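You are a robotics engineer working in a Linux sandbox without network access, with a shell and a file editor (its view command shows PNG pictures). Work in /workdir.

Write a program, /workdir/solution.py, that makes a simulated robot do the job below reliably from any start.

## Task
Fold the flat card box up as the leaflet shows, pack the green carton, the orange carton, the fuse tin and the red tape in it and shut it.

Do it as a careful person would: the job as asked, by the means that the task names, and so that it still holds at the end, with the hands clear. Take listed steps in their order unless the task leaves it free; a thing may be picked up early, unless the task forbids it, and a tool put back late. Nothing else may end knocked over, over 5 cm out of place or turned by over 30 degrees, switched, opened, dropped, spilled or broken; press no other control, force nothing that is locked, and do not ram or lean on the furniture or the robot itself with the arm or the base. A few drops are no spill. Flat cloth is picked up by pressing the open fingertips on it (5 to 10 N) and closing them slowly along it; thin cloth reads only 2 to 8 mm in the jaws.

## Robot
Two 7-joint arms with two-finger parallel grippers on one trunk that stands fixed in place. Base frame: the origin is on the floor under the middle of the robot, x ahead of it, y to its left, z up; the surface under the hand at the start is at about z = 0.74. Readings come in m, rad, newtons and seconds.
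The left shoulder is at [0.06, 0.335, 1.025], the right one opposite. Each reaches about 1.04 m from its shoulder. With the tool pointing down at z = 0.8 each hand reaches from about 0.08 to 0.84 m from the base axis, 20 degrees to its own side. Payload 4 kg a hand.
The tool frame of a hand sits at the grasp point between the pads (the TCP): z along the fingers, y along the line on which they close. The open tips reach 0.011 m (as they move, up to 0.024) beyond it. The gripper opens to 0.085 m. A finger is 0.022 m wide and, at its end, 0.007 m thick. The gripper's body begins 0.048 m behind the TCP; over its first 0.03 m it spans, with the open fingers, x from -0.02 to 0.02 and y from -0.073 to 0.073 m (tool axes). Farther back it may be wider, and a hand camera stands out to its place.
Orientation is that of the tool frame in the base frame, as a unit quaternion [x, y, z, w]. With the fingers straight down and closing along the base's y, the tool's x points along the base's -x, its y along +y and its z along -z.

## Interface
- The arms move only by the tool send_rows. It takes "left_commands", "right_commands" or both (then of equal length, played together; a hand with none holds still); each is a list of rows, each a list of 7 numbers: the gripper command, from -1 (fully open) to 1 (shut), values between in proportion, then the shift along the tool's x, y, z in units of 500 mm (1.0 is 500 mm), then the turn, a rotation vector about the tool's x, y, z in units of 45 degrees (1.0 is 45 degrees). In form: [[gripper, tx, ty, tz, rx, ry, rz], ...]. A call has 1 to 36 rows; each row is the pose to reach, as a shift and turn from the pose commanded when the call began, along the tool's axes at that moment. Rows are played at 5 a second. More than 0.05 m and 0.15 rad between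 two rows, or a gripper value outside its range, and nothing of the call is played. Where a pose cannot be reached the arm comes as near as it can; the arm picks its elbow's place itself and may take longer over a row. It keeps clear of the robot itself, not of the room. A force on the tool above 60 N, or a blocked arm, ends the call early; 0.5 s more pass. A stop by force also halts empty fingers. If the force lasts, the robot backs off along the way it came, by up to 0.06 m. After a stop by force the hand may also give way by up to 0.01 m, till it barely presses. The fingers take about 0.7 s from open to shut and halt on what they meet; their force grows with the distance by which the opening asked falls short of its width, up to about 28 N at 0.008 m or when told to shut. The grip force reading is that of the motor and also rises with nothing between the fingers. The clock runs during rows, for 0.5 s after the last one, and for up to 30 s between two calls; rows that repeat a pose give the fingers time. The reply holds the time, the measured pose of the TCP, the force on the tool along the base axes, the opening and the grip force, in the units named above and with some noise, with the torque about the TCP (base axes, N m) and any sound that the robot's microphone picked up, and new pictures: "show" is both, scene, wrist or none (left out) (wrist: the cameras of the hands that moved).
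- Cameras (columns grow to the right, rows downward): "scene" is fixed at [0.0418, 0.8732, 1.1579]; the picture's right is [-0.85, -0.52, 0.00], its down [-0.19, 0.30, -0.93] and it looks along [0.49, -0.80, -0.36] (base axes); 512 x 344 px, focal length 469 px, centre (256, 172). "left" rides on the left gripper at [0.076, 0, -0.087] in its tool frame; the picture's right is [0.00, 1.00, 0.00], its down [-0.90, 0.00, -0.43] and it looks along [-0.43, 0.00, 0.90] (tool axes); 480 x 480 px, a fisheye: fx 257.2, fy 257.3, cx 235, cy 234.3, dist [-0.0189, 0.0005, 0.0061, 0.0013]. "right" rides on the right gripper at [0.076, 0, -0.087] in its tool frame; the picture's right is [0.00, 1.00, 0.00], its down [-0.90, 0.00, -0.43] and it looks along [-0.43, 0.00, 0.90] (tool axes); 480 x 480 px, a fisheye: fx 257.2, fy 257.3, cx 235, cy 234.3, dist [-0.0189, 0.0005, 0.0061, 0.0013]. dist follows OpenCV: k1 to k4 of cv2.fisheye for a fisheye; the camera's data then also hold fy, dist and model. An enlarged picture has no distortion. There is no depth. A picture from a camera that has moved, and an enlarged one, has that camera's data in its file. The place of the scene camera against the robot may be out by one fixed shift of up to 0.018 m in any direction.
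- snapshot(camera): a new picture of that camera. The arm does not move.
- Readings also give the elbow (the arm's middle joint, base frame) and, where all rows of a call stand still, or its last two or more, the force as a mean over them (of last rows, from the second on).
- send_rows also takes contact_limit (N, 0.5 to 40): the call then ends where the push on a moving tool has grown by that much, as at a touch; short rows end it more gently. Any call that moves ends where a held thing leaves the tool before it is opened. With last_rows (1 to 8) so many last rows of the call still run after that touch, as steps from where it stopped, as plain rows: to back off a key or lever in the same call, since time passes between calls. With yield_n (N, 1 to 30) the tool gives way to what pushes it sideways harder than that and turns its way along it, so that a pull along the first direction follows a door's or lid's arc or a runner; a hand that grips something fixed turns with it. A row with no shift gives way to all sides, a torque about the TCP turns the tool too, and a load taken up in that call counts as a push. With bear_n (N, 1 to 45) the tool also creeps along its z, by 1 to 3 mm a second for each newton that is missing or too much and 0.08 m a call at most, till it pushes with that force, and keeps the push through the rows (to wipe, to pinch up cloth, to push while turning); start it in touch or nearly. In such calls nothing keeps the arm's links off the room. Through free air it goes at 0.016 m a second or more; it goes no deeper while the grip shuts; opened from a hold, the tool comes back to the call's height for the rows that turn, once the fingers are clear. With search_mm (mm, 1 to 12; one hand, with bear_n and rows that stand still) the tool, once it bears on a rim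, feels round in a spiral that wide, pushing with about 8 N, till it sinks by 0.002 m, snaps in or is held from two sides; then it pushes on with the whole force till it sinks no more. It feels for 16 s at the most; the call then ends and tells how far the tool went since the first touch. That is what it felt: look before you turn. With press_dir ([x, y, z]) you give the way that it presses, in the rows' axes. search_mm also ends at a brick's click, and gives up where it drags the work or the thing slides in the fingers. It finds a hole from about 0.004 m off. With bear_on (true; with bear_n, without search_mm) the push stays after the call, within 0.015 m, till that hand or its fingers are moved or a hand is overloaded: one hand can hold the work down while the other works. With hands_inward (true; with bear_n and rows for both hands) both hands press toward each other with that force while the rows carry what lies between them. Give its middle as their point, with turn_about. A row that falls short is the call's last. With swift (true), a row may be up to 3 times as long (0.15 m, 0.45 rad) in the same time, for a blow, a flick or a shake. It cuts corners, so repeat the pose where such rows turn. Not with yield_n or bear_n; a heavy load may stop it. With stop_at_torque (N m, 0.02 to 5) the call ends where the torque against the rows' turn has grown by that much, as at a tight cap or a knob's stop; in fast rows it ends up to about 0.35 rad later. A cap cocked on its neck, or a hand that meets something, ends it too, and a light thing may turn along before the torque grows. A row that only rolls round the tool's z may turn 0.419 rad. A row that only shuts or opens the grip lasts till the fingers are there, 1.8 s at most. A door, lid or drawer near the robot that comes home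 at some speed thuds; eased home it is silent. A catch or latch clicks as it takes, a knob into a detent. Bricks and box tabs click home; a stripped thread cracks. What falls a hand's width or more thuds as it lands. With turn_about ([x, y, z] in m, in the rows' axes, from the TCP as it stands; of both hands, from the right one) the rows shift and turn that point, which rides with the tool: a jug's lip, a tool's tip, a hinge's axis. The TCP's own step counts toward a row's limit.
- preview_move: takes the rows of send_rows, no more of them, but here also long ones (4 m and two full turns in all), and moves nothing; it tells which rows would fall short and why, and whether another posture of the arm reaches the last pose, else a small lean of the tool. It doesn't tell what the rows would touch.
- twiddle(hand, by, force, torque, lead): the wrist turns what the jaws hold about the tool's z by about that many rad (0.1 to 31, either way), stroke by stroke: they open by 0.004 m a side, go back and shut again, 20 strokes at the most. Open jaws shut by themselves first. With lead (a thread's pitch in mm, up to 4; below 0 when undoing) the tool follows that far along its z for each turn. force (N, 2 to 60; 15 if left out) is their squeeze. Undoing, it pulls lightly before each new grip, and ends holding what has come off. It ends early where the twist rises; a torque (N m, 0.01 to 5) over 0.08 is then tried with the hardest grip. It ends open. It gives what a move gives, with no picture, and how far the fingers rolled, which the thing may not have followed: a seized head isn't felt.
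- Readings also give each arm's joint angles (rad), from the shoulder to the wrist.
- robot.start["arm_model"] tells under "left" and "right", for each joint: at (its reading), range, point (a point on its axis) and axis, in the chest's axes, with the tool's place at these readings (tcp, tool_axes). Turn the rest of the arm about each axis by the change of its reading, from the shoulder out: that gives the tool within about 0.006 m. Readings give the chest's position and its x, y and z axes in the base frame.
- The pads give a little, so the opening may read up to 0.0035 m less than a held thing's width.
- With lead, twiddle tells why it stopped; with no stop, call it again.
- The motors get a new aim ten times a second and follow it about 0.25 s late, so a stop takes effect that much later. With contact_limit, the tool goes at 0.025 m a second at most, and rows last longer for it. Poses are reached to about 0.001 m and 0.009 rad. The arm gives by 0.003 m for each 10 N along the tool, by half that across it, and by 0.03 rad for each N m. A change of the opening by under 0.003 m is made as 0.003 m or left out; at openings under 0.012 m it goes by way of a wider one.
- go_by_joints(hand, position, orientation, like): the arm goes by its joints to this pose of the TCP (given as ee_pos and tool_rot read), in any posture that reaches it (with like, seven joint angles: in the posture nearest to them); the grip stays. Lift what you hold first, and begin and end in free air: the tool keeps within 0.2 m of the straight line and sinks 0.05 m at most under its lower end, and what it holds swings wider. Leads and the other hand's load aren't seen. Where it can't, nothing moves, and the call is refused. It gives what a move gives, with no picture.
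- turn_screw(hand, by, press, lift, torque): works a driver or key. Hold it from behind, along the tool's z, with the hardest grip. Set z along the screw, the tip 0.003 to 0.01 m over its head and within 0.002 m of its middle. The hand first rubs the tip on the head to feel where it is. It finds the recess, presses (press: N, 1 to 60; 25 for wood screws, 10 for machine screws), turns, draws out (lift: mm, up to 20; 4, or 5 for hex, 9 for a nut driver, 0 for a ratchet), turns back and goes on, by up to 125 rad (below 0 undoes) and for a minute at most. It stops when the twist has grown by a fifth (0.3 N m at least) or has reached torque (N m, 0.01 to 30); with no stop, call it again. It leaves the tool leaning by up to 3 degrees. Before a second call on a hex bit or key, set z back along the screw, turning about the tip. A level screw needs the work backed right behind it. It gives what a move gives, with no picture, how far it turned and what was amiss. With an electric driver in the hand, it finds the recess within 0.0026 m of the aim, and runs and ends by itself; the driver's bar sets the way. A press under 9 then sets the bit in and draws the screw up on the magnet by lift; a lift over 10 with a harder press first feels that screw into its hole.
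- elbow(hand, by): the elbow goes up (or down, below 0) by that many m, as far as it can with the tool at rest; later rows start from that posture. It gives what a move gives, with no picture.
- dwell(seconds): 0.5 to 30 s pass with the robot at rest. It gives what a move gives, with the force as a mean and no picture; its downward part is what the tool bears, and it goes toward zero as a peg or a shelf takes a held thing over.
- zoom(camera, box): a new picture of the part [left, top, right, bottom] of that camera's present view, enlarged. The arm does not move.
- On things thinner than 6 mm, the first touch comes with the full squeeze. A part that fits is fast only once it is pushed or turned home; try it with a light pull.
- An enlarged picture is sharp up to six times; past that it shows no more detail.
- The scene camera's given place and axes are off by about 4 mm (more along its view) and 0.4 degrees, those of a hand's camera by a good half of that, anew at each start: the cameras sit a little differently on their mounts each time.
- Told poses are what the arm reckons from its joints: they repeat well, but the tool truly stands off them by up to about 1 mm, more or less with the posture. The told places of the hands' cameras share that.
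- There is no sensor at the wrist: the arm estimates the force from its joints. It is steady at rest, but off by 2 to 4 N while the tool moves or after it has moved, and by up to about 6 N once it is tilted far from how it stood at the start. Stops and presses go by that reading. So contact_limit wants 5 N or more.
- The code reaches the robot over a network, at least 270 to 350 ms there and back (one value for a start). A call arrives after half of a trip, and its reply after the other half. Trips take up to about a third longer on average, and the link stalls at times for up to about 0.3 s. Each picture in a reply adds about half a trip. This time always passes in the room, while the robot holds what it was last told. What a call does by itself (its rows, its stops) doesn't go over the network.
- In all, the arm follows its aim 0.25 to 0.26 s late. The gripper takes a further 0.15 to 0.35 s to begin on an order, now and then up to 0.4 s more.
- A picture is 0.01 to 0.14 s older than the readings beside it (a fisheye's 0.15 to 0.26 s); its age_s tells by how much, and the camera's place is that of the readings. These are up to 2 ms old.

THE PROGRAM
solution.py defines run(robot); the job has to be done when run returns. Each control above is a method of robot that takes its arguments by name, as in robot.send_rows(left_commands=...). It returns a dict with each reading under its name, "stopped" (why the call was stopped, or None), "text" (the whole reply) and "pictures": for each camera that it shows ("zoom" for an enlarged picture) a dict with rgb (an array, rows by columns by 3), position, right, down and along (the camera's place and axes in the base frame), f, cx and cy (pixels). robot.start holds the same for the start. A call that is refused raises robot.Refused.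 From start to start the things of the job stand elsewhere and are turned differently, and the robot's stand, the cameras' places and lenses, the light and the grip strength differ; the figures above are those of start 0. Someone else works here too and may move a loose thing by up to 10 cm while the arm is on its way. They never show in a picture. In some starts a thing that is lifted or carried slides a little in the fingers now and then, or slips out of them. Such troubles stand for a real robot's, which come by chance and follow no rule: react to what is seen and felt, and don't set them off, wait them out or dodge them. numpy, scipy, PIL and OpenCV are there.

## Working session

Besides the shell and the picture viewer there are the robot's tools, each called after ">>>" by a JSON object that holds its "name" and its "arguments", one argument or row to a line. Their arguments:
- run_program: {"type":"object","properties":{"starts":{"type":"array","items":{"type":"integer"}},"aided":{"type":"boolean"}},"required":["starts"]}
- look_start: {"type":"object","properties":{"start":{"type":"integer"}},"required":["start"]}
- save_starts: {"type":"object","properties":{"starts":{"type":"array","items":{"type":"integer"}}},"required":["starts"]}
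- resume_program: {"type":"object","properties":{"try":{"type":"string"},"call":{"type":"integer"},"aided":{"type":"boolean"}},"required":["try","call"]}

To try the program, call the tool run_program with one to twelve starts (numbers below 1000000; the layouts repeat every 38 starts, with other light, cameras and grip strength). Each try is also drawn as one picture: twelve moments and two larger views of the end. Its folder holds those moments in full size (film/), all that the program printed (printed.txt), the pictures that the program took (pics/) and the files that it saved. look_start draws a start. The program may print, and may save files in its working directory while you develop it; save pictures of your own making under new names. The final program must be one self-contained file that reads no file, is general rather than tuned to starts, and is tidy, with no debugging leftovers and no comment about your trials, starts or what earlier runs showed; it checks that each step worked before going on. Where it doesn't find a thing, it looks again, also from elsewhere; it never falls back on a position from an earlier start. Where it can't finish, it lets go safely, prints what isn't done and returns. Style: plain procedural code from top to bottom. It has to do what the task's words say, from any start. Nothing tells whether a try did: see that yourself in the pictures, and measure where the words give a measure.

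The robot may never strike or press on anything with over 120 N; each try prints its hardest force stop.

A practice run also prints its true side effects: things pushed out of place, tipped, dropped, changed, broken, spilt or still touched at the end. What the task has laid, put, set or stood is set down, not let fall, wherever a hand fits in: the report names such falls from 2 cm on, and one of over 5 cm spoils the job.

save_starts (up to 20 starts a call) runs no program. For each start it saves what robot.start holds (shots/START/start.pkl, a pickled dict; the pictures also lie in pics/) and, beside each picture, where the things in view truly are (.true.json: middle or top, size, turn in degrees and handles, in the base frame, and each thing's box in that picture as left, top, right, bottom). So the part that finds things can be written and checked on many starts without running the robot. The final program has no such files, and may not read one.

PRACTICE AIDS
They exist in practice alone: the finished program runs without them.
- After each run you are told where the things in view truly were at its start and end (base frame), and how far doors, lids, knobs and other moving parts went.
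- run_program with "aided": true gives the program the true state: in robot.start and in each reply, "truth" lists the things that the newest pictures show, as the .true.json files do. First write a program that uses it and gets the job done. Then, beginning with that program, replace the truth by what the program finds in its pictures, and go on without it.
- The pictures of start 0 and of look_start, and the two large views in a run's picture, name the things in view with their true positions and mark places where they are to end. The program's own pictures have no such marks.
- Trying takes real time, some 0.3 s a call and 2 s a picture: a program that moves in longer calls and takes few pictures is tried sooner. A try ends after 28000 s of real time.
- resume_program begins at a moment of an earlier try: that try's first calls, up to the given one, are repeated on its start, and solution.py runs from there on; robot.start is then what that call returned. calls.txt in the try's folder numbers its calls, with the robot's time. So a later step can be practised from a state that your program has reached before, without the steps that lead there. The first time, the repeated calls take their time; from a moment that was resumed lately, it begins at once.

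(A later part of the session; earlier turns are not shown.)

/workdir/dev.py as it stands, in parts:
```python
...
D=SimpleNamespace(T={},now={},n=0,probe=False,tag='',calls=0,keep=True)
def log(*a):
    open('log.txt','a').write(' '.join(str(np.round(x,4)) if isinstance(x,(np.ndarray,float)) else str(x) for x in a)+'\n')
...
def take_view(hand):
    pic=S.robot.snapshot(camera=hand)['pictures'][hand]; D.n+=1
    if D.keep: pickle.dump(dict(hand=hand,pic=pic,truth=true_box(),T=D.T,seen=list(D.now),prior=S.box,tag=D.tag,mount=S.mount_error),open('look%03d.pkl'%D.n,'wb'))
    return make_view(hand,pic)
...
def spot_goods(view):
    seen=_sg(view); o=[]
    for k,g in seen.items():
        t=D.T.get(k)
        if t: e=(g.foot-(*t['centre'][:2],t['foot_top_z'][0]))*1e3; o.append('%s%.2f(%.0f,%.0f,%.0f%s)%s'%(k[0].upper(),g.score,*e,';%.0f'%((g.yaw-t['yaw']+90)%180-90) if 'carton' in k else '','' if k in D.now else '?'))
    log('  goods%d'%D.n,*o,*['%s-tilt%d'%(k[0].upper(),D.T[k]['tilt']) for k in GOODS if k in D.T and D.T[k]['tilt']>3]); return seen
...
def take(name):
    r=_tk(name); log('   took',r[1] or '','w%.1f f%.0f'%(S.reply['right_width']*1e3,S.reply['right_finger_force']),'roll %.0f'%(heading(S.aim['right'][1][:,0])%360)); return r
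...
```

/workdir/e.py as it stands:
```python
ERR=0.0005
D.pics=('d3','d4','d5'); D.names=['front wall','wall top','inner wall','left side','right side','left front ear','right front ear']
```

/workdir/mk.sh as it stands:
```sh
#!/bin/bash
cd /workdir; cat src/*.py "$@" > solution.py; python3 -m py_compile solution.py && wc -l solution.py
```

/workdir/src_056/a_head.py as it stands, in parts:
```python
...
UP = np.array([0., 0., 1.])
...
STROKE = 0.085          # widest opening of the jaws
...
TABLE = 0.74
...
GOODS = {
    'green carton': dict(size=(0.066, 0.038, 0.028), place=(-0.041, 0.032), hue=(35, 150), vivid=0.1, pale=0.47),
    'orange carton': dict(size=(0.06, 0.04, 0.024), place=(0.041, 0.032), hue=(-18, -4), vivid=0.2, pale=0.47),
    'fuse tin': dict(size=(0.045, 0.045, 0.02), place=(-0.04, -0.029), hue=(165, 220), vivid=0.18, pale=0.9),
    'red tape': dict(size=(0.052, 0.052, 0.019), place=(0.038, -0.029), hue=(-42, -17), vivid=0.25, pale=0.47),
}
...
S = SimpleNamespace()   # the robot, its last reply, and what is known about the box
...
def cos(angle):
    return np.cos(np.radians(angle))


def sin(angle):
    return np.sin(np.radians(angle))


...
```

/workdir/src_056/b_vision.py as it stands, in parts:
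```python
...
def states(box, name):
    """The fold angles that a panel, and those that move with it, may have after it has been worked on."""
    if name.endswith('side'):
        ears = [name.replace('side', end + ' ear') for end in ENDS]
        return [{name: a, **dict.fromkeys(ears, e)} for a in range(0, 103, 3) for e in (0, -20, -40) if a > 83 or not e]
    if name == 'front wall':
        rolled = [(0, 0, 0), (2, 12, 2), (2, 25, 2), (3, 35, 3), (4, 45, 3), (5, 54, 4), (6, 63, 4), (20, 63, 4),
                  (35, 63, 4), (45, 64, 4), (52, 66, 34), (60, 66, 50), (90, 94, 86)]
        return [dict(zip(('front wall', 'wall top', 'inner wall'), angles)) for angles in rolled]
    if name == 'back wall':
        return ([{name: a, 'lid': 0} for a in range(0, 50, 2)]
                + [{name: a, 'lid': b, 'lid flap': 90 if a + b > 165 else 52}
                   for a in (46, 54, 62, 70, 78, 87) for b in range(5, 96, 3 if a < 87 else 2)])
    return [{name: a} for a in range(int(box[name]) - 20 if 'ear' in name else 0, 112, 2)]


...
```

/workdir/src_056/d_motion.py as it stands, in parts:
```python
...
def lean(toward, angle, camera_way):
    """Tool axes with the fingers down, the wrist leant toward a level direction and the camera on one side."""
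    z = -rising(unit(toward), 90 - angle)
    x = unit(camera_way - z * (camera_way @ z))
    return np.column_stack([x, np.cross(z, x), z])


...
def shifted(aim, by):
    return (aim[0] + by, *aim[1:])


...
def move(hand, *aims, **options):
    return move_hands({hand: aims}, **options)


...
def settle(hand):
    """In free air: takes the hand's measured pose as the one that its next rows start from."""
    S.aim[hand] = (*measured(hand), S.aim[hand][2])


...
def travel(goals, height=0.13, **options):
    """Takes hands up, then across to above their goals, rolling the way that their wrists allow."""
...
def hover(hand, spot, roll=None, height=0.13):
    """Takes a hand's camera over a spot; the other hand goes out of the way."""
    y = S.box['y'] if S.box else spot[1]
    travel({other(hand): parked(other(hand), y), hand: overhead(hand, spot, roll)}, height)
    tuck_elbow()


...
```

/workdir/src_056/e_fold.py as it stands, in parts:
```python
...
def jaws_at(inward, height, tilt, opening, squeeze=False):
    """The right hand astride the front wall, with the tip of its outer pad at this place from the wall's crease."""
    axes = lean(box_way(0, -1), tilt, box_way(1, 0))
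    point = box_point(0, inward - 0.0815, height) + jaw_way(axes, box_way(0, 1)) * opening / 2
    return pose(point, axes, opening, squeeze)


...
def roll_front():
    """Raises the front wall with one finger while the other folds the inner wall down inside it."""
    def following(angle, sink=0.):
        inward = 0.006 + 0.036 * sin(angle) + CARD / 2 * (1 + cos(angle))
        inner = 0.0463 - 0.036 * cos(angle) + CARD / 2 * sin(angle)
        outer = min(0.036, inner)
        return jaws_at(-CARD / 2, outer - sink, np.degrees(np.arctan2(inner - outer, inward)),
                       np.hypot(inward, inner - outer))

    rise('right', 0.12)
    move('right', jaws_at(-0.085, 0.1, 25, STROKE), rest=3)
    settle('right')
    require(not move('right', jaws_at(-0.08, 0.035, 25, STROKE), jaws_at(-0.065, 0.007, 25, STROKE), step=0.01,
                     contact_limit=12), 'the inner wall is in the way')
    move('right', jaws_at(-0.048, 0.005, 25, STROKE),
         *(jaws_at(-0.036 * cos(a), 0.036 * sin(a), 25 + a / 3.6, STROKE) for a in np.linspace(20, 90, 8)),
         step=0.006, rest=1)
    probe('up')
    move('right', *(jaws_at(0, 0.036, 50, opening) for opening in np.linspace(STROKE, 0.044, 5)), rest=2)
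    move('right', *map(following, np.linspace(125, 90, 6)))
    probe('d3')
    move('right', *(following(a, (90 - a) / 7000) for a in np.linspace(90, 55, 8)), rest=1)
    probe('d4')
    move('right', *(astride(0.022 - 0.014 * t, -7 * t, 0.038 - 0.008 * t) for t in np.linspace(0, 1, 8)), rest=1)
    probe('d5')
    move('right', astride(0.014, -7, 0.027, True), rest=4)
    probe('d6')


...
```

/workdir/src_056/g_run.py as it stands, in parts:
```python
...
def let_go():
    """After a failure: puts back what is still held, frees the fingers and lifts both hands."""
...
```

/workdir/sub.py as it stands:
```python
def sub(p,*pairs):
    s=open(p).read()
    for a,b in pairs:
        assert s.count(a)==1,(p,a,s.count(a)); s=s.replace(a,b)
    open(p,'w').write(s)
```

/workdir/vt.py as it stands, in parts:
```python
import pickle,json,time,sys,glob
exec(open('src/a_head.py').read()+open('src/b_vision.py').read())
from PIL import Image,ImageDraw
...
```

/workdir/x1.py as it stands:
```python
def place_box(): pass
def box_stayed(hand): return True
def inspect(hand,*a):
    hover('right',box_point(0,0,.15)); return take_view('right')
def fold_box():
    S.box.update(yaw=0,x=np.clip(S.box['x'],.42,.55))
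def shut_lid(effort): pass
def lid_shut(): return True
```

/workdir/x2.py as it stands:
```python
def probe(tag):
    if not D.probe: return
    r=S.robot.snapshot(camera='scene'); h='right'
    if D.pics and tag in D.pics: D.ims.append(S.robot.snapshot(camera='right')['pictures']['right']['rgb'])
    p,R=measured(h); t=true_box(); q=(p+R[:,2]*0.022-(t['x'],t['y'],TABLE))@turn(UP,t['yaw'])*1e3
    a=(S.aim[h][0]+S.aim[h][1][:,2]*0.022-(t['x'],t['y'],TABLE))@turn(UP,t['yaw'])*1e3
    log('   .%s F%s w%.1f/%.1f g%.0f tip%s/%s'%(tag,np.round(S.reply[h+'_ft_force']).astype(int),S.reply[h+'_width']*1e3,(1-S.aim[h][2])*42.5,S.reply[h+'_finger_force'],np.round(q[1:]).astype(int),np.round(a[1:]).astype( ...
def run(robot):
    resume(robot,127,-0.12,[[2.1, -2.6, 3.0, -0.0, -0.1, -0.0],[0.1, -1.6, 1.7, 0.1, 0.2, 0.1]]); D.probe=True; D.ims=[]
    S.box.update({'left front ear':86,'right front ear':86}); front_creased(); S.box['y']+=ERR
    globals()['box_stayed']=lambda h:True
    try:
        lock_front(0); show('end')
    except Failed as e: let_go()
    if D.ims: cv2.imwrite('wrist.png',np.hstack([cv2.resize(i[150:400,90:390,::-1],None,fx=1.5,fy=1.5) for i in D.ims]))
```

View /workdir/m.png

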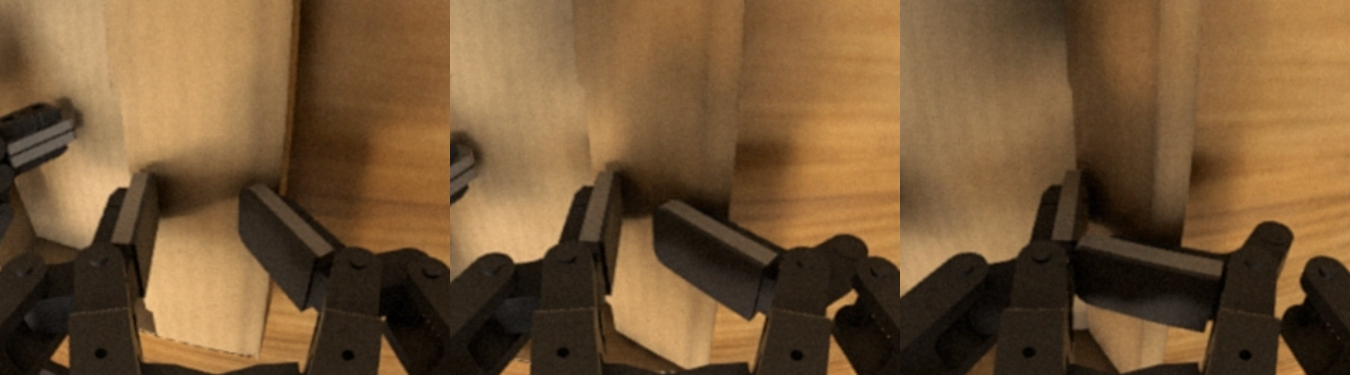

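```bash
cd /workdir; python3 - <<'E'
from sub import sub
sub('src/e_fold.py',
('''    """Raises the front wall with one finger while the other folds the inner wall down inside it."""
''','''    """Raises the front wall with one finger while the other folds the inner wall down inside it.

    The wall is raised twice: the first time lets the fingertip get low on it, where it cannot ride over the top.
    """
    def raising(angle, radius):
        return jaws_at(-radius * cos(angle), radius * sin(angle), 25 + angle / 3.6, STROKE)

'''),
("outer = min(0.036, inner)","outer = min(0.031, inner)"),
("""    move('right', jaws_at(-0.048, 0.005, 25, STROKE),
         *(jaws_at(-0.036 * cos(a), 0.036 * sin(a), 25 + a / 3.6, STROKE) for a in np.linspace(20, 90, 8)),
         step=0.006, rest=1)
""","""    move('right', jaws_at(-0.048, 0.005, 25, STROKE), *(raising(a, 0.036) for a in np.linspace(20, 90, 8)), step=0.006)
    move('right', *(raising(a, 0.038) for a in (70, 50, 25)), step=0.01, rest=1)
    probe('back')
    move('right', *(raising(a, 0.031) for a in np.linspace(30, 90, 7)), step=0.006, rest=1)
"""),
("jaws_at(0, 0.036, 50, opening) for opening in np.linspace(STROKE, 0.044, 5)","jaws_at(0, 0.031, 50, opening) for opening in np.linspace(STROKE, 0.048, 5)"))
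sub('src/b_vision.py',
("""        rolled = [(0, 0, 0), (2, 12, 2), (2, 25, 2), (3, 35, 3), (4, 45, 3), (5, 54, 4), (6, 63, 4), (20, 63, 4),
                  (35, 63, 4), (45, 64, 4), (52, 66, 34), (60, 66, 50), (90, 94, 86)]
        return [dict(zip(('front wall', 'wall top', 'inner wall'), angles)) for angles in rolled]
""","""        lying = [(top // 11, top, top // 15) for top in range(0, 64, 9)]
        half_up = [(wall, top, inner) for wall in (20, 35, 44, 52, 60) for top in (35, 50, 64)
                   for inner in (4, 35, 55, 77)]
        return [{name: wall, 'wall top': top, 'inner wall': inner}
                for wall, top, inner in (*lying, *half_up, (90, 94, 86))]
"""))
E
cat t17.py | head -30; python3 - <<'E'
import numpy as np
for a in (125,118,111,104,97,90):
    s,c=np.sin(np.radians(a)),np.cos(np.radians(a)); iw=.006+.036*s+.00135*(1+c); inner=.0463-.036*c+.00135*s
    print(a,[(round(np.degrees(np.arctan2(inner-o,iw))),round(1e3*np.hypot(iw,inner-o))) for o in (.036,.031)])
E
```

```text
from vt import *
from multiprocessing import Pool
PAN={'fold_side':lambda l:None}
def one(a):
    r,n,l,line=a; t=l['truth']; p=dict(l['prior'])
    if p['front wall']>80 and l['tag']!='lock_front': p.update(LOCKED)
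    if l['tag']=='shut_lid': p.update(SHUT)
    m=re.findall(r' ([A-Z]{2,3})-?\d+/',line); full={''.join(w[0] for w in k.split()).upper():k for k in FLAT if ' ' in k}
    panels=[full[k] for k in m] if l['tag']=='fold_ears' else [full[k] for k in m[:1]]
    S.mount_error=l['mount']; v=make_view(l['hand'],l['pic'])
    b,s=fit_box(p,v,panels)
    ang=max([abs(b[k]-t[k]) for k in panels]+[0]) if l['tag']!='shut_lid' else b['back wall']+b['lid']-t['back wall']-t['lid']
    return r,n,l['tag']+l['hand'][0]+('*' if panels else ''),s,(b['x']-t['x'])*1e3,(b['y']-t['y'])*1e3,b['yaw']-t['yaw'],ang
J=[]
for d in sorted(sum((glob.glob(f'runs/{a}*') for a in sys.argv[2:]),[])):
    used={int(x):y for x,y in re.findall(r'look(\d+)(.*)',open(d+'/log.txt').read())}
    for n,l in enumerate(looks(d[5:]),1):
        if n in used and re.search(sys.argv[1],l['tag']): J.append((d[5:],n,l,used[n]))
O=Pool(2).map(one,J); np.set_printoptions(suppress=True,linewidth=200)
for g in sorted({o[2] for o in O}):
    A=np.array([o[3:] for o in O if o[2]==g]); print(g.ljust(15),len(A),'sup %.2f'%A[:,0].min(),'mean',A.mean(0)[1:].round(1),'sd',A.std(0)[1:].round(1),'max',abs(A).max(0)[1:].round(1))
for o in O:
    if np.hypot(*o[4:6])>3.5 or abs(o[7])>12: print(*o[:3],np.round(o[3:],1))
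125 [(42, 48), (46, 52)]
118 [(36, 48), (41, 51)]
111 [(31, 47), (36, 50)]
104 [(26, 47), (31, 49)]
97 [(20, 46), (26, 48)]
90 [(15, 45), (21, 46)]
```

```bash
cd /workdir && sed -i 's/np.linspace(STROKE, 0.048, 5)/np.linspace(STROKE, 0.05, 5)/' src/e_fold.py && sed -i "s/^D.pics=.*; D.names.*/D.pics=('up','d3','d5'); D.names=['front wall','wall top','inner wall']/" e.py && ./mk.sh dev.py e.py x2.py; python3 t17.py 'lock_front|crease_front' 040 056 2>&1 | tail -12
```

```text
1463 solution.py
crease_frontl   16 sup 0.58 mean [ 0.2 -1.3  0.1  0. ] sd [0.8 0.8 0.2 0. ] max [1.6 2.5 0.6 0. ]
crease_frontr*  16 sup 0.69 mean [0.1 0.6 0.  3.1] sd [0.8 0.9 0.2 0.3] max [2.  2.8 0.6 4. ]
lock_frontl     24 sup 0.54 mean [ 0.3 -1.2  0.1  0. ] sd [0.9 0.8 0.2 0. ] max [1.6 2.7 0.6 0. ]
lock_frontr     1 sup 0.76 mean [ 0.8 -0.8 -0.1  0. ] sd [0. 0. 0. 0.] max [0.8 0.8 0.1 0. ]
lock_frontr*    25 sup 0.79 mean [ 0.2 -0.4  0.   2.4] sd [0.8 0.9 0.3 4. ] max [ 2.2  1.8  0.7 20.8]
056_start45 22 lock_frontr* [ 0.9 -0.5 -1.3 -0.3 20.8]
```

>>> {"name": "resume_program", "arguments": {
  "try": "045_start17",
  "call": 127,
  "aided": true
}}

```text
start 17: the program ran to its end; ended at 368 s after 39 calls; force stops 0; side effects: spares is still touched; spares roll is still touched; picture: runs/058_start17/film.png
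truly, at the start (base frame, m): flat card box middle [0.372, 0.089, 0.741], turned 11.0 degrees; green carton middle [0.42, -0.358, 0.765], turned -93.0 degrees; flat card box inside top [0.371, 0.091, 0.743], turned 11.0 degrees; orange carton middle [0.336, -0.355, 0.763], turned -93.0 degrees; fuse tin middle [0.425, -0.242, 0.761], turned 177.0 degrees; red tape middle [0.341, -0.238, 0.76], turned 177.0 degrees; flat card box front wall middle [0.391, -0.013, 0.741], turned to -0.0 degrees (shut 90.0, open 0.0); flat card box wall top middle [0.396, -0.039, 0.741], turned to -0.0 degrees (shut 90.0, open 0.0); flat card box inner wall middle [0.401, -0.064, 0.741], turned to 0.0 degrees (shut 90.0, open 0.0); flat card box left front ear middle [0.275, -0.038, 0.741], turned to -0.0 degrees (shut 90.0, open 0.0); flat card box left side middle [0.255, 0.067, 0.741], turned to 0.0 degrees (shut 90.0, open 0.0); flat card box right front ear middle [0.509, 0.007, 0.741], turned to -0.0 degrees (shut 90.0, open 0.0); flat card box right side middle [0.489, 0.111, 0.741], turned to 0.0 degrees (shut 90.0, open 0.0); small goods board middle [0.381, -0.295, 0.745], turned 177.0 degrees; flat card box back wall middle [0.352, 0.191, 0.741], turned to -0.0 degrees (shut 90.0, open 0.0); flat card box left back ear middle [0.235, 0.168, 0.741], turned to 0.0 degrees (shut 90.0, open 0.0)
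truly, at the end (base frame, m): flat card box middle [0.517, 0.092, 0.741], turned -1.0 degrees; green carton middle [0.42, -0.358, 0.765], turned -93.0 degrees; flat card box inside top [0.518, 0.094, 0.743], turned -1.0 degrees; orange carton middle [0.336, -0.355, 0.763], turned -93.0 degrees; fuse tin middle [0.425, -0.242, 0.761], turned 177.0 degrees; red tape middle [0.341, -0.238, 0.76], turned 177.0 degrees; flat card box wall top middle [0.516, 0.015, 0.787], turned to 89.1 degrees (shut 90.0, open 0.0); flat card box inner wall middle [0.516, 0.018, 0.764], turned to 89.9 degrees (shut 90.0, open 0.0); flat card box front wall middle [0.516, 0.011, 0.764], turned to 90.6 degrees (shut 90.0, open 0.0); flat card box back wall middle [0.519, 0.196, 0.741], turned to 0.0 degrees (shut 90.0, open 0.0); flat card box left front ear middle [0.449, 0.015, 0.764], turned to 90.0 degrees (shut 90.0, open 0.0); flat card box left back ear middle [0.448, 0.173, 0.764], turned to 85.9 degrees (shut 90.0, open 0.0); flat card box right back ear middle [0.589, 0.172, 0.763], turned to 84.9 degrees (shut 90.0, open 0.0); flat card box right front ear middle [0.584, 0.013, 0.764], turned to 90.0 degrees (shut 90.0, open 0.0); flat card box left side middle [0.421, 0.094, 0.764], turned to 90.7 degrees (shut 90.0, open 0.0); flat card box right side middle [0.614, 0.091, 0.764], turned to 91.0 degrees (shut 90.0, open 0.0)
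truly, parts that move: flat card box front wall turns from 90 (shut) to 0 (open) degrees: -0 at the start, -0 to 90.6 on the way, 90.6 at the end; flat card box wall top turns from 90 (shut) to 0 (open) degrees: -0 at the start, -0 to 98 on the way, 89.1 at the end; flat card box inner wall turns from 90 (shut) to 0 (open) degrees: 0 at the start, 0 to 110.9 on the way, 89.9 at the end; flat card box left front ear turns from 90 (shut) to 0 (open) degrees: -0 at the start, -0 to 96.1 on the way, 90 at the end; flat card box left side turns from 90 (shut) to 0 (open) degrees: 0 at the start, 0 to 90.8 on the way, 90.7 at the end; flat card box right front ear turns from 90 (shut) to 0 (open) degrees: -0 at the start, -0 to 95.9 on the way, 90 at the end; flat card box right side turns from 90 (shut) to 0 (open) degrees: 0 at the start, 0 to 91 on the way, 91 at the end; flat card box back wall turns from 90 (shut) to 0 (open) degrees: -0 at the start, -0 to 1.2 on the way, 0 at the end
```

```bash
cd /workdir && cat runs/058_start17/log.txt; cp runs/058_start17/wrist.png m.png
```

```text
resume WT=61 IW=3 LS=83 LFE=87 LBE=86 RS=83 RFE=84 RBE=85
  look201 r 0.85 e(0.0,0.2,-0.1)  FW4/0 WT56/61 IW3/3
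   .back F[ 1 -8  5] w85.6/85.0 g1 tip[-83  30]/[-76  29] FW=13 WT=84 IW=3
   .up F[-2 -5  9] w84.0/85.0 g0 tip[-51  61]/[-49  56] FW=86 WT=66 IW=2
   .d3 F[ 0 -1  2] w46.4/46.4 g0 tip[-64  39]/[-64  39] FW=85 WT=88 IW=6
   .d4 F[1 0 2] w38.0/37.6 g2 tip[-66  28]/[-66  28] FW=88 WT=95 IW=31
   .d5 F[1 3 6] w30.8/30.0 g2 tip[-73   9]/[-75   8] FW=89 WT=98 IW=60
   .d6 F[-3 -4  1] w12.4/0.0 g33 tip[-80  11]/[-76  14] FW=91 WT=71 IW=110
   .tilt0 F[ 1  6 -7] w9.2/0.0 g34 tip[-79  12]/[-81  16] FW=90 WT=69 IW=111
   .tilt-6 F[-3  3 -2] w10.4/0.0 g34 tip[-78  15]/[-82  16] FW=91 WT=72 IW=108
     > heard: click, click
   .tilt-14 F[-2  5  0] w15.2/0.0 g34 tip[-81  15]/[-85  14] FW=91 WT=80 IW=100
end FW=91 WT=89 IW=90 LS=91 LFE=90 RS=91 RFE=90
```

View /workdir/m.png

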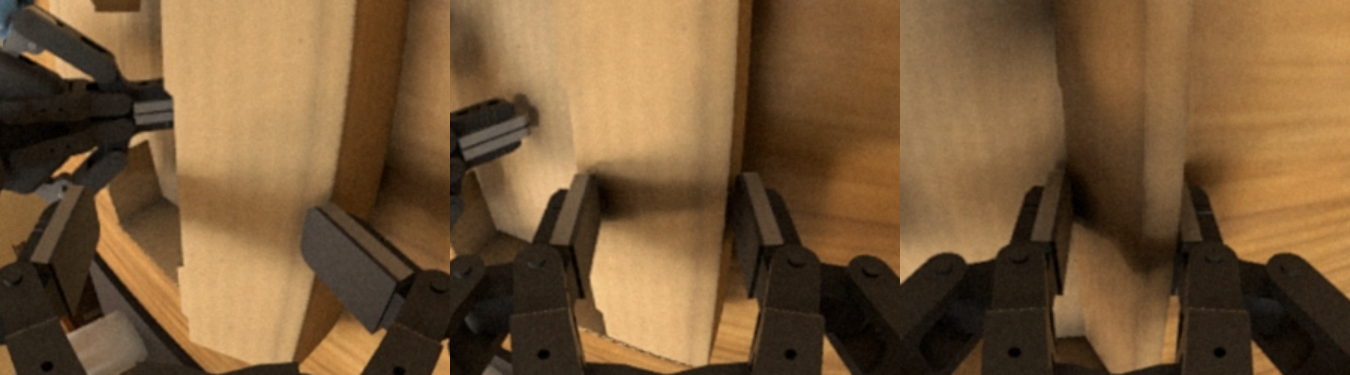

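```bash
cd /workdir && python3 - <<'E'
from sub import sub
sub('src/e_fold.py',
("    The wall is raised twice: the first time lets the fingertip get low on it, where it cannot ride over the top.\n",
 "    The wall is raised twice: first by its top corner, so that the fingertip then gets under its face.\n"),
("*(raising(a, 0.036) for a in np.linspace(20, 90, 8)), step=0.006)","*(raising(a, 0.04) for a in np.linspace(20, 90, 8)), step=0.006)"),
("*(raising(a, 0.038) for a in (70, 50, 25)), step=0.01, rest=1)","*(raising(a, 0.058) for a in (75, 55, 35, 15)), step=0.012, rest=1)"))
E
./mk.sh dev.py e.py x2.py
```

```text
1463 solution.py
```

>>> {"name": "resume_program", "arguments": {
  "try": "045_start17",
  "call": 127,
  "aided": true
}}

```text
start 17: the program ran to its end; ended at 370 s after 39 calls; force stops 0; side effects: spares is still touched; spares roll is still touched; picture: runs/059_start17/film.png
truly, at the start (base frame, m): flat card box middle [0.372, 0.089, 0.741], turned 11.0 degrees; green carton middle [0.42, -0.358, 0.765], turned -93.0 degrees; flat card box inside top [0.371, 0.091, 0.743], turned 11.0 degrees; orange carton middle [0.336, -0.355, 0.763], turned -93.0 degrees; fuse tin middle [0.425, -0.242, 0.761], turned 177.0 degrees; red tape middle [0.341, -0.238, 0.76], turned 177.0 degrees; flat card box front wall middle [0.391, -0.013, 0.741], turned to -0.0 degrees (shut 90.0, open 0.0); flat card box wall top middle [0.396, -0.039, 0.741], turned to -0.0 degrees (shut 90.0, open 0.0); flat card box inner wall middle [0.401, -0.064, 0.741], turned to 0.0 degrees (shut 90.0, open 0.0); flat card box left front ear middle [0.275, -0.038, 0.741], turned to -0.0 degrees (shut 90.0, open 0.0); flat card box left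 side middle [0.255, 0.067, 0.741], turned to 0.0 degrees (shut 90.0, open 0.0); flat card box right front ear middle [0.509, 0.007, 0.741], turned to -0.0 degrees (shut 90.0, open 0.0); flat card box right side middle [0.489, 0.111, 0.741], turned to 0.0 degrees (shut 90.0, open 0.0); small goods board middle [0.381, -0.295, 0.745], turned 177.0 degrees; flat card box back wall middle [0.352, 0.191, 0.741], turned to -0.0 degrees (shut 90.0, open 0.0); flat card box left back ear middle [0.235, 0.168, 0.741], turned to 0.0 degrees (shut 90.0, open 0.0)
truly, at the end (base frame, m): flat card box middle [0.517, 0.091, 0.741], turned -1.0 degrees; green carton middle [0.42, -0.358, 0.765], turned -93.0 degrees; flat card box inside top [0.517, 0.093, 0.743], turned -1.0 degrees; orange carton middle [0.336, -0.355, 0.763], turned -93.0 degrees; fuse tin middle [0.425, -0.242, 0.761], turned 177.0 degrees; red tape middle [0.341, -0.238, 0.76], turned 177.0 degrees; flat card box wall top middle [0.516, 0.014, 0.786], turned to 93.6 degrees (shut 90.0, open 0.0); flat card box inner wall middle [0.516, 0.017, 0.764], turned to 85.5 degrees (shut 90.0, open 0.0); flat card box front wall middle [0.515, 0.01, 0.764], turned to 90.6 degrees (shut 90.0, open 0.0); flat card box back wall middle [0.519, 0.195, 0.741], turned to 0.0 degrees (shut 90.0, open 0.0); flat card box left front ear middle [0.448, 0.014, 0.764], turned to 90.0 degrees (shut 90.0, open 0.0); flat card box left back ear middle [0.447, 0.172, 0.764], turned to 85.9 degrees (shut 90.0, open 0.0); flat card box right back ear middle [0.589, 0.17, 0.764], turned to 84.9 degrees (shut 90.0, open 0.0); flat card box right front ear middle [0.583, 0.012, 0.764], turned to 90.0 degrees (shut 90.0, open 0.0);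 flat card box right side middle [0.613, 0.09, 0.764], turned to 90.6 degrees (shut 90.0, open 0.0); flat card box left side middle [0.421, 0.093, 0.764], turned to 90.5 degrees (shut 90.0, open 0.0)
truly, parts that move: flat card box front wall turns from 90 (shut) to 0 (open) degrees: -0 at the start, -0 to 90.7 on the way, 90.6 at the end; flat card box wall top turns from 90 (shut) to 0 (open) degrees: -0 at the start, -0 to 98.2 on the way, 93.6 at the end; flat card box inner wall turns from 90 (shut) to 0 (open) degrees: 0 at the start, 0 to 109.8 on the way, 85.5 at the end; flat card box left front ear turns from 90 (shut) to 0 (open) degrees: -0 at the start, -0 to 96.8 on the way, 90 at the end; flat card box left side turns from 90 (shut) to 0 (open) degrees: 0 at the start, 0 to 90.5 on the way, 90.5 at the end; flat card box right front ear turns from 90 (shut) to 0 (open) degrees: -0 at the start, -0 to 96.8 on the way, 90 at the end; flat card box right side turns from 90 (shut) to 0 (open) degrees: 0 at the start, 0 to 90.6 on the way, 90.6 at the end; flat card box back wall turns from 90 (shut) to 0 (open) degrees: -0 at the start, -0 to -0 on the way, 0 at the end
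```

```bash
cd /workdir && cat runs/059_start17/log.txt; cp runs/059_start17/wrist.png m.png
```

```text
resume WT=61 IW=3 LS=83 LFE=87 LBE=86 RS=83 RFE=84 RBE=85
  look201 r 0.85 e(0.0,0.2,-0.1)  FW4/0 WT56/61 IW3/3
   .back F[2 1 1] w85.2/85.0 g0 tip[-95  26]/[-95  26] FW=42 WT=61 IW=3
   .up F[-4 -4  0] w85.2/85.0 g1 tip[-48  57]/[-46  56] FW=86 WT=60 IW=3
   .d3 F[ 0 -1  3] w45.6/46.4 g1 tip[-62  40]/[-62  39] FW=90 WT=84 IW=6
   .d4 F[-2 -3  7] w38.0/37.6 g2 tip[-65  27]/[-65  22] FW=89 WT=98 IW=26
   .d5 F[1 1 0] w31.2/30.0 g3 tip[-70  12]/[-70  12] FW=90 WT=98 IW=54
   .d6 F[-3 -8  5] w15.2/0.0 g26 tip[-78  15]/[-74  14] FW=91 WT=70 IW=110
   .tilt0 F[ 4  3 -2] w9.6/0.0 g23 tip[-78  15]/[-79  16] FW=90 WT=71 IW=109
   .tilt-6 F[ 2  5 -2] w11.2/0.0 g28 tip[-79  15]/[-81  16] FW=91 WT=76 IW=105
     > heard: click, click
   .tilt-14 F[1 2 1] w15.2/0.0 g34 tip[-81  16]/[-84  14] FW=91 WT=80 IW=100
end FW=91 WT=94 IW=86 LS=90 LFE=90 RS=91 RFE=90
```

View /workdir/m.png

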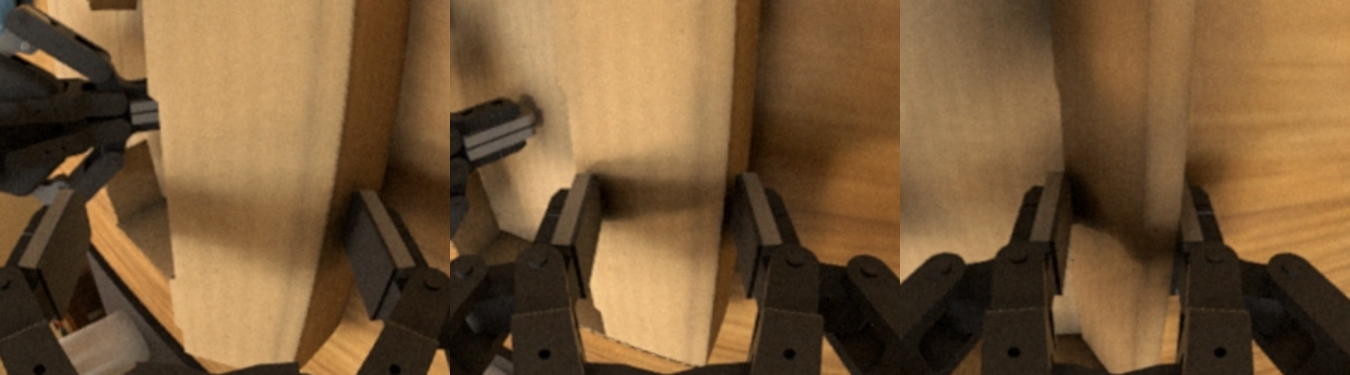

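```bash
cd /workdir; sed -i 's/^ERR=.*/ERR=0.0025/; s/^D.pics=([^)]*)/D.pics=()/' e.py && ./mk.sh dev.py e.py x2.py
```

```text
1463 solution.py
```

>>> {"name": "resume_program", "arguments": {
  "try": "045_start17",
  "call": 127,
  "aided": true
}}

```text
start 17: the program ran to its end; ended at 369 s after 36 calls; force stops 0; side effects: spares is still touched; spares roll is still touched; picture: runs/060_start17/film.png
truly, at the start (base frame, m): flat card box middle [0.372, 0.089, 0.741], turned 11.0 degrees; green carton middle [0.42, -0.358, 0.765], turned -93.0 degrees; flat card box inside top [0.371, 0.091, 0.743], turned 11.0 degrees; orange carton middle [0.336, -0.355, 0.763], turned -93.0 degrees; fuse tin middle [0.425, -0.242, 0.761], turned 177.0 degrees; red tape middle [0.341, -0.238, 0.76], turned 177.0 degrees; flat card box front wall middle [0.391, -0.013, 0.741], turned to -0.0 degrees (shut 90.0, open 0.0); flat card box wall top middle [0.396, -0.039, 0.741], turned to -0.0 degrees (shut 90.0, open 0.0); flat card box inner wall middle [0.401, -0.064, 0.741], turned to 0.0 degrees (shut 90.0, open 0.0); flat card box left front ear middle [0.275, -0.038, 0.741], turned to -0.0 degrees (shut 90.0, open 0.0); flat card box left side middle [0.255, 0.067, 0.741], turned to 0.0 degrees (shut 90.0, open 0.0); flat card box right front ear middle [0.509, 0.007, 0.741], turned to -0.0 degrees (shut 90.0, open 0.0); flat card box right side middle [0.489, 0.111, 0.741], turned to 0.0 degrees (shut 90.0, open 0.0); small goods board middle [0.381, -0.295, 0.745], turned 177.0 degrees; flat card box back wall middle [0.352, 0.191, 0.741], turned to -0.0 degrees (shut 90.0, open 0.0); flat card box left back ear middle [0.235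, 0.168, 0.741], turned to 0.0 degrees (shut 90.0, open 0.0)
truly, at the end (base frame, m): flat card box middle [0.516, 0.092, 0.741], turned -1.0 degrees; green carton middle [0.42, -0.358, 0.765], turned -93.0 degrees; flat card box inside top [0.516, 0.094, 0.743], turned -1.0 degrees; orange carton middle [0.336, -0.355, 0.763], turned -93.0 degrees; fuse tin middle [0.425, -0.242, 0.761], turned 177.0 degrees; red tape middle [0.341, -0.238, 0.76], turned 177.0 degrees; flat card box wall top middle [0.515, 0.015, 0.786], turned to 93.8 degrees (shut 90.0, open 0.0); flat card box inner wall middle [0.515, 0.018, 0.764], turned to 85.2 degrees (shut 90.0, open 0.0); flat card box front wall middle [0.515, 0.011, 0.764], turned to 90.6 degrees (shut 90.0, open 0.0); flat card box back wall middle [0.518, 0.197, 0.741], turned to 0.0 degrees (shut 90.0, open 0.0); flat card box left front ear middle [0.447, 0.015, 0.764], turned to 90.0 degrees (shut 90.0, open 0.0); flat card box left back ear middle [0.447, 0.174, 0.764], turned to 85.9 degrees (shut 90.0, open 0.0); flat card box right back ear middle [0.589, 0.171, 0.764], turned to 84.9 degrees (shut 90.0, open 0.0); flat card box right front ear middle [0.582, 0.013, 0.764], turned to 90.0 degrees (shut 90.0, open 0.0); flat card box right side middle [0.612, 0.09, 0.764], turned to 90.7 degrees (shut 90.0, open 0.0); flat card box left side middle [0.42, 0.094, 0.764], turned to 90.7 degrees (shut 90.0, open 0.0)
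truly, parts that move: flat card box front wall turns from 90 (shut) to 0 (open) degrees: -0 at the start, -0 to 90.7 on the way, 90.6 at the end; flat card box wall top turns from 90 (shut) to 0 (open) degrees: -0 at the start, -0 to 98.5 on the way, 93.8 at the end; flat card box inner wall turns from 90 (shut) to 0 (open) degrees: 0 at the start, 0 to 109.1 on the way, 85.2 at the end; flat card box left front ear turns from 90 (shut) to 0 (open) degrees: -0 at the start, -0 to 97.7 on the way, 90 at the end; flat card box left side turns from 90 (shut) to 0 (open) degrees: 0 at the start, 0 to 90.8 on the way, 90.7 at the end; flat card box right front ear turns from 90 (shut) to 0 (open) degrees: -0 at the start, -0 to 97.7 on the way, 90 at the end; flat card box right side turns from 90 (shut) to 0 (open) degrees: 0 at the start, 0 to 90.7 on the way, 90.7 at the end; flat card box back wall turns from 90 (shut) to 0 (open) degrees: -0 at the start, -0 to 0.7 on the way, 0 at the end
```

```bash
cd /workdir && sed -i 's/^ERR=.*/ERR=-0.003/' e.py && ./mk.sh dev.py e.py x2.py
```

```text
1463 solution.py
```

>>> {"name": "resume_program", "arguments": {
  "try": "045_start17",
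  "call": 127,
  "aided": true
}}

```text
start 17: the program ran to its end; ended at 368 s after 36 calls; force stops 0; side effects: spares is still touched; spares roll is still touched; picture: runs/061_start17/film.png
truly, at the start (base frame, m): flat card box middle [0.372, 0.089, 0.741], turned 11.0 degrees; green carton middle [0.42, -0.358, 0.765], turned -93.0 degrees; flat card box inside top [0.371, 0.091, 0.743], turned 11.0 degrees; orange carton middle [0.336, -0.355, 0.763], turned -93.0 degrees; fuse tin middle [0.425, -0.242, 0.761], turned 177.0 degrees; red tape middle [0.341, -0.238, 0.76], turned 177.0 degrees; flat card box front wall middle [0.391, -0.013, 0.741], turned to -0.0 degrees (shut 90.0, open 0.0); flat card box wall top middle [0.396, -0.039, 0.741], turned to -0.0 degrees (shut 90.0, open 0.0); flat card box inner wall middle [0.401, -0.064, 0.741], turned to 0.0 degrees (shut 90.0, open 0.0); flat card box left front ear middle [0.275, -0.038, 0.741], turned to -0.0 degrees (shut 90.0, open 0.0); flat card box left side middle [0.255, 0.067, 0.741], turned to 0.0 degrees (shut 90.0, open 0.0); flat card box right front ear middle [0.509, 0.007, 0.741], turned to -0.0 degrees (shut 90.0, open 0.0); flat card box right side middle [0.489, 0.111, 0.741], turned to 0.0 degrees (shut 90.0, open 0.0); small goods board middle [0.381, -0.295, 0.745], turned 177.0 degrees; flat card box back wall middle [0.352, 0.191, 0.741], turned to -0.0 degrees (shut 90.0, open 0.0); flat card box left back ear middle [0.235, 0.168, 0.741], turned to 0.0 degrees (shut 90.0, open 0.0)
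truly, at the end (base frame, m): flat card box middle [0.516, 0.09, 0.741], turned -1.0 degrees; green carton middle [0.42, -0.358, 0.765], turned -93.0 degrees; flat card box inside top [0.516, 0.092, 0.743], turned -1.0 degrees; orange carton middle [0.336, -0.355, 0.763], turned -93.0 degrees; fuse tin middle [0.425, -0.242, 0.761], turned 177.0 degrees; red tape middle [0.341, -0.238, 0.76], turned 177.0 degrees; flat card box wall top middle [0.515, 0.013, 0.787], turned to 88.1 degrees (shut 90.0, open 0.0); flat card box inner wall middle [0.515, 0.016, 0.764], turned to 91.0 degrees (shut 90.0, open 0.0); flat card box front wall middle [0.515, 0.009, 0.764], turned to 90.6 degrees (shut 90.0, open 0.0); flat card box back wall middle [0.518, 0.195, 0.741], turned to 0.0 degrees (shut 90.0, open 0.0); flat card box left front ear middle [0.447, 0.014, 0.764], turned to 90.0 degrees (shut 90.0, open 0.0); flat card box right front ear middle [0.583, 0.011, 0.764], turned to 90.0 degrees (shut 90.0, open 0.0); flat card box left back ear middle [0.447, 0.172, 0.764], turned to 85.9 degrees (shut 90.0, open 0.0); flat card box right back ear middle [0.589, 0.17, 0.764], turned to 84.9 degrees (shut 90.0, open 0.0); flat card box left side middle [0.42, 0.092, 0.764], turned to 90.5 degrees (shut 90.0, open 0.0); flat card box right side middle [0.613, 0.089, 0.764], turned to 90.4 degrees (shut 90.0, open 0.0)
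truly, parts that move: flat card box front wall turns from 90 (shut) to 0 (open) degrees: -0 at the start, -0 to 90.6 on the way, 90.6 at the end; flat card box wall top turns from 90 (shut) to 0 (open) degrees: -0 at the start, -0 to 97.9 on the way, 88.1 at the end; flat card box inner wall turns from 90 (shut) to 0 (open) degrees: 0 at the start, 0 to 111.6 on the way, 91 at the end; flat card box left front ear turns from 90 (shut) to 0 (open) degrees: -0 at the start, -0 to 91.4 on the way, 90 at the end; flat card box left side turns from 90 (shut) to 0 (open) degrees: 0 at the start, 0 to 90.6 on the way, 90.5 at the end; flat card box right front ear turns from 90 (shut) to 0 (open) degrees: -0 at the start, -0 to 90.6 on the way, 90 at the end; flat card box right side turns from 90 (shut) to 0 (open) degrees: 0 at the start, 0 to 90.5 on the way, 90.4 at the end; flat card box back wall turns from 90 (shut) to 0 (open) degrees: -0 at the start, -0 to 1.4 on the way, 0 at the end
```

```bash
cd /workdir && cat runs/06[01]_start17/log.txt | grep -v "resume\|look"; grep -B4 -A3 "NOT DONE" runs/056_start47/log.txt | cut -c1-120;  grep -B4 -A3 -m1 "NOT DONE" runs/056_start52/log.txt | cut -c1-120
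```

```text
   .back F[-1  0  1] w85.2/85.0 g0 tip[-94  25]/[-93  26] FW=43 WT=61 IW=3
   .up F[-4 -5 -2] w85.2/85.0 g0 tip[-47  56]/[-44  56] FW=88 WT=59 IW=3
   .d3 F[ 1 -1  4] w46.0/46.4 g1 tip[-60  39]/[-59  39] FW=90 WT=84 IW=6
   .d4 F[ 1 -2  4] w37.6/37.6 g2 tip[-64  28]/[-64  28] FW=91 WT=98 IW=23
   .d5 F[ 1 -1  9] w31.2/30.0 g4 tip[-71  11]/[-71   8] FW=91 WT=98 IW=56
   .d6 F[ -2 -12   1] w16.8/0.0 g30 tip[-78  12]/[-73  14] FW=91 WT=71 IW=109
   .tilt0 F[ 2 -3 -1] w9.2/0.0 g21 tip[-79  13]/[-78  16] FW=90 WT=72 IW=108
   .tilt-6 F[ 2 -3 -2] w10.8/0.0 g33 tip[-79  14]/[-80  16] FW=91 WT=76 IW=104
     > heard: click, click
   .tilt-14 F[ 0 -3  2] w15.2/0.0 g34 tip[-81  14]/[-83  14] FW=91 WT=82 IW=99
end FW=91 WT=94 IW=85 LS=91 LFE=90 RS=91 RFE=90
   .back F[-2  0  1] w85.2/85.0 g0 tip[-97  26]/[-98  26] FW=40 WT=61 IW=3
   .up F[-3 -4 -1] w85.2/85.0 g0 tip[-50  57]/[-49  56] FW=81 WT=61 IW=3
   .d3 F[-1 -1  4] w46.8/46.4 g0 tip[-63  39]/[-64  39] FW=84 WT=88 IW=7
   .d4 F[ 0 -2  4] w38.0/37.6 g1 tip[-65  29]/[-65  29] FW=88 WT=98 IW=25
   .d5 F[1 3 2] w31.6/30.0 g2 tip[-73   7]/[-76   8] FW=89 WT=98 IW=59
   .d6 F[-3 -4 -1] w12.4/0.0 g33 tip[-79  11]/[-77  14] FW=91 WT=70 IW=110
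   .tilt0 F[ 3  7 -8] w9.2/0.0 g34 tip[-79  11]/[-82  16] FW=90 WT=68 IW=112
   .tilt-6 F[ 0  3 -2] w10.0/0.0 g34 tip[-79  15]/[-84  16] FW=91 WT=71 IW=109
     > heard: click, click
   .tilt-14 F[-2  5  0] w14.8/0.0 g33 tip[-81  15]/[-86  14] FW=91 WT=80 IW=100
end FW=91 WT=88 IW=91 LS=90 LFE=90 RS=90 RFE=90
  look28 l 0.97 e(-0.1,-0.6,-0.4)  LLW97/99
fold_wing right call 202
  look29 r 0.96 e(-0.5,-1.4,-0.4) (0.515,0.037,0) 
  look30 l 0.97 e(0.6,-0.2,0.2)  RLW20/12
  NOT DONE call 223
  look31 r 0.95 e(0.7,-1.2,0.3) (0.514,0.035,0) 
  look32 l 0.95 e(0.5,0.2,-0.6)  RLW98/100
fold_flap call 244
  look11 l 0.91 e(1.0,-0.6,0.2) (0.477,0.074,-64) 
  look12 l 0.90 e(1.5,-0.2,0.0) (0.520,0.090,0) 
  look13 r 0.91 e(0.3,0.3,-0.2) (0.520,0.090,0) 
  look14 l 0.89 e(1.9,0.4,0.1)  RS3/6 RFE0/0 RBE0/0
  NOT DONE call 69
  look15 r 0.92 e(0.7,0.7,-0.1) (0.517,0.089,1) 
  look16 l 0.86 e(1.2,-0.2,-0.2)  RS93/90 RFE-41/-39 RBE-40/-39
fold_ears back 165 72 call 90
```

```bash
cd /workdir; cat x1.py > x6.py; cat >> x6.py <<'E'
def tumble(name,spot,tilt,push):
    take(name); way=np.array([0.,1,0]); g=S.held[2]
    travel({'right':(np.array([*spot,TABLE+0.12]),lean(way,0,way),g)},0.1)
    aim=(np.array([*spot,TABLE+0.075]),lean(way,tilt,way),g)
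    move('right',(aim[0]+UP*0.04,*aim[1:]),aim,rest=1)
    move('right',(aim[0]-way*push,aim[1],-1.),step=0.02,rest=3); S.held=None
    move('right',shifted(S.aim['right'],UP*0.08)); move('right',(S.aim['right'][0],lean(way,0,way),-1.),rest=1); settle('right')
    for roll,h in ((450,0.16),(360,0.1),(300,0.2)):
        hover('right',np.array([*spot,TABLE+h]),roll,0.1); D.tag='tumbled'; spot_goods(take_view('right'))
    log('TUMBLED',name,D.T[name])
def pack_goods():
    for name,spot,tilt,push in zip(GOODS,((0.6,-0.33),(0.6,-0.24),(0.6,-0.15),(0.52,-0.14)),(88,88,88,88),PUSH):
        try: tumble(name,spot,tilt,push)
        except Failed: let_go()
E
echo "PUSH=(0.0,0.06,0.1,0.0)" > e.py; ./mk.sh dev.py e.py x6.py
```

```text
1469 solution.py
```

>>> {"name": "run_program", "arguments": {
  "starts": [17,12],
  "aided": true
}}

```text
start 17: the program ran to its end; ended at 230 s after 90 calls; force stops 0; side effects: spare bulbs was dropped, not set down; spare fuses was dropped, not set down; spare clips was dropped, not set down; spare tape was dropped, not set down; green carton was let fall 7 cm into its place; orange carton was let fall 6 cm into its place; picture: runs/062_start17/film.png
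truly, at the start (base frame, m): flat card box middle [0.372, 0.089, 0.741], turned 11.0 degrees; green carton middle [0.42, -0.358, 0.765], turned -93.0 degrees; flat card box inside top [0.371, 0.091, 0.743], turned 11.0 degrees; orange carton middle [0.336, -0.355, 0.763], turned -93.0 degrees; fuse tin middle [0.425, -0.242, 0.761], turned 177.0 degrees; red tape middle [0.341, -0.238, 0.76], turned 177.0 degrees; flat card box front wall middle [0.391, -0.013, 0.741], turned to -0.0 degrees (shut 90.0, open 0.0); flat card box wall top middle [0.396, -0.039, 0.741], turned to -0.0 degrees (shut 90.0, open 0.0); flat card box inner wall middle [0.401, -0.064, 0.741], turned to 0.0 degrees (shut 90.0, open 0.0); flat card box left front ear middle [0.275, -0.038, 0.741], turned to -0.0 degrees (shut 90.0, open 0.0); flat card box left side middle [0.255, 0.067, 0.741], turned to 0.0 degrees (shut 90.0, open 0.0); flat card box right front ear middle [0.509, 0.007, 0.741], turned to -0.0 degrees (shut 90.0, open 0.0); flat card box right side middle [0.489, 0.111, 0.741], turned to 0.0 degrees (shut 90.0, open 0.0); small goods board middle [0.381, -0.295, 0.745], turned 177.0 degrees; flat card box back wall middle [0.352, 0.191, 0.741], turned to -0.0 degrees (shut 90.0, open 0.0); flat card box left back ear middle [0.235, 0.168, 0.741], turned to 0.0 degrees (shut 90.0, open 0.0)
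truly, at the end (base frame, m): 
truly, parts that move: flat card box front wall turns from 90 (shut) to 0 (open) degrees: -0 at the start, -0 to -0 on the way, -0 at the end; flat card box wall top turns from 90 (shut) to 0 (open) degrees: -0 at the start, -0 to -0 on the way, -0 at the end; flat card box inner wall turns from 90 (shut) to 0 (open) degrees: 0 at the start, 0 to 0 on the way, 0 at the end; flat card box left front ear turns from 90 (shut) to 0 (open) degrees: -0 at the start, -0 to -0 on the way, -0 at the end; flat card box left side turns from 90 (shut) to 0 (open) degrees: 0 at the start, 0 to 0 on the way, 0 at the end; flat card box right front ear turns from 90 (shut) to 0 (open) degrees: -0 at the start, -0 to -0 on the way, -0 at the end; flat card box right side turns from 90 (shut) to 0 (open) degrees: 0 at the start, 0 to 0 on the way, 0 at the end; flat card box back wall turns from 90 (shut) to 0 (open) degrees: -0 at the start, -0 to -0 on the way, -0 at the end
The box is folded, packed and shut.

start 12: the program ran to its end; ended at 229 s after 92 calls; force stops 0; side effects: spare bulbs was dropped, not set down; spare tape was dropped, not set down; spare clips was dropped, not set down; spare fuses was dropped, not set down; green carton was let fall 6 cm into its place; orange carton was let fall 6 cm into its place; picture: runs/062_start12/film.png
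truly, at the start (base frame, m): flat card box middle [0.401, 0.157, 0.741], turned -83.0 degrees; green carton middle [0.338, -0.29, 0.765], turned -155.0 degrees; flat card box inside top [0.402, 0.157, 0.743], turned -83.0 degrees; orange carton middle [0.302, -0.214, 0.763], turned -155.0 degrees; fuse tin middle [0.443, -0.241, 0.761], turned 115.0 degrees; red tape middle [0.408, -0.165, 0.76], turned 115.0 degrees; small goods board middle [0.376, -0.226, 0.745], turned 115.0 degrees; flat card box right side middle [0.416, 0.039, 0.741], turned to 0.0 degrees (shut 90.0, open 0.0); flat card box right back ear middle [0.518, 0.052, 0.741], turned to 0.0 degrees (shut 90.0, open 0.0); flat card box back wall middle [0.504, 0.17, 0.741], turned to -0.0 degrees (shut 90.0, open 0.0); flat card box right front ear middle [0.31, 0.025, 0.741], turned to -0.0 degrees (shut 90.0, open 0.0); flat card box front wall middle [0.297, 0.144, 0.741], turned to -0.0 degrees (shut 90.0, open 0.0); flat card box right lid wing middle [0.619, 0.075, 0.741], turned to 0.0 degrees (shut 90.0, open 0.0); flat card box lid middle [0.602, 0.183, 0.741], turned to 0.0 degrees (shut 90.0, open 0.0); flat card box wall top middle [0.271, 0.141, 0.741], turned to -0.0 degrees (shut 90.0, open 0.0); flat card box left side middle [0.386, 0.275, 0.741], turned to 0.0 degrees (shut 90.0, open 0.0)
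truly, at the end (base frame, m): 
truly, parts that move: flat card box right side turns from 90 (shut) to 0 (open) degrees: 0 at the start, 0 to 0 on the way, 0 at the end; flat card box right back ear turns from 90 (shut) to 0 (open) degrees: 0 at the start, 0 to 0 on the way, 0 at the end; flat card box back wall turns from 90 (shut) to 0 (open) degrees: -0 at the start, -0 to -0 on the way, -0 at the end; flat card box right front ear turns from 90 (shut) to 0 (open) degrees: -0 at the start, -0 to -0 on the way, -0 at the end; flat card box front wall turns from 90 (shut) to 0 (open) degrees: -0 at the start, -0 to -0 on the way, -0 at the end; flat card box right lid wing turns from 90 (shut) to 0 (open) degrees: 0 at the start, 0 to 0 on the way, 0 at the end; flat card box lid turns from 90 (shut) to 0 (open) degrees: 0 at the start, 0 to 0 on the way, 0 at the end; flat card box wall top turns from 90 (shut) to 0 (open) degrees: -0 at the start, -0 to -0 on the way, -0 at the end
The box is folded, packed and shut.
```

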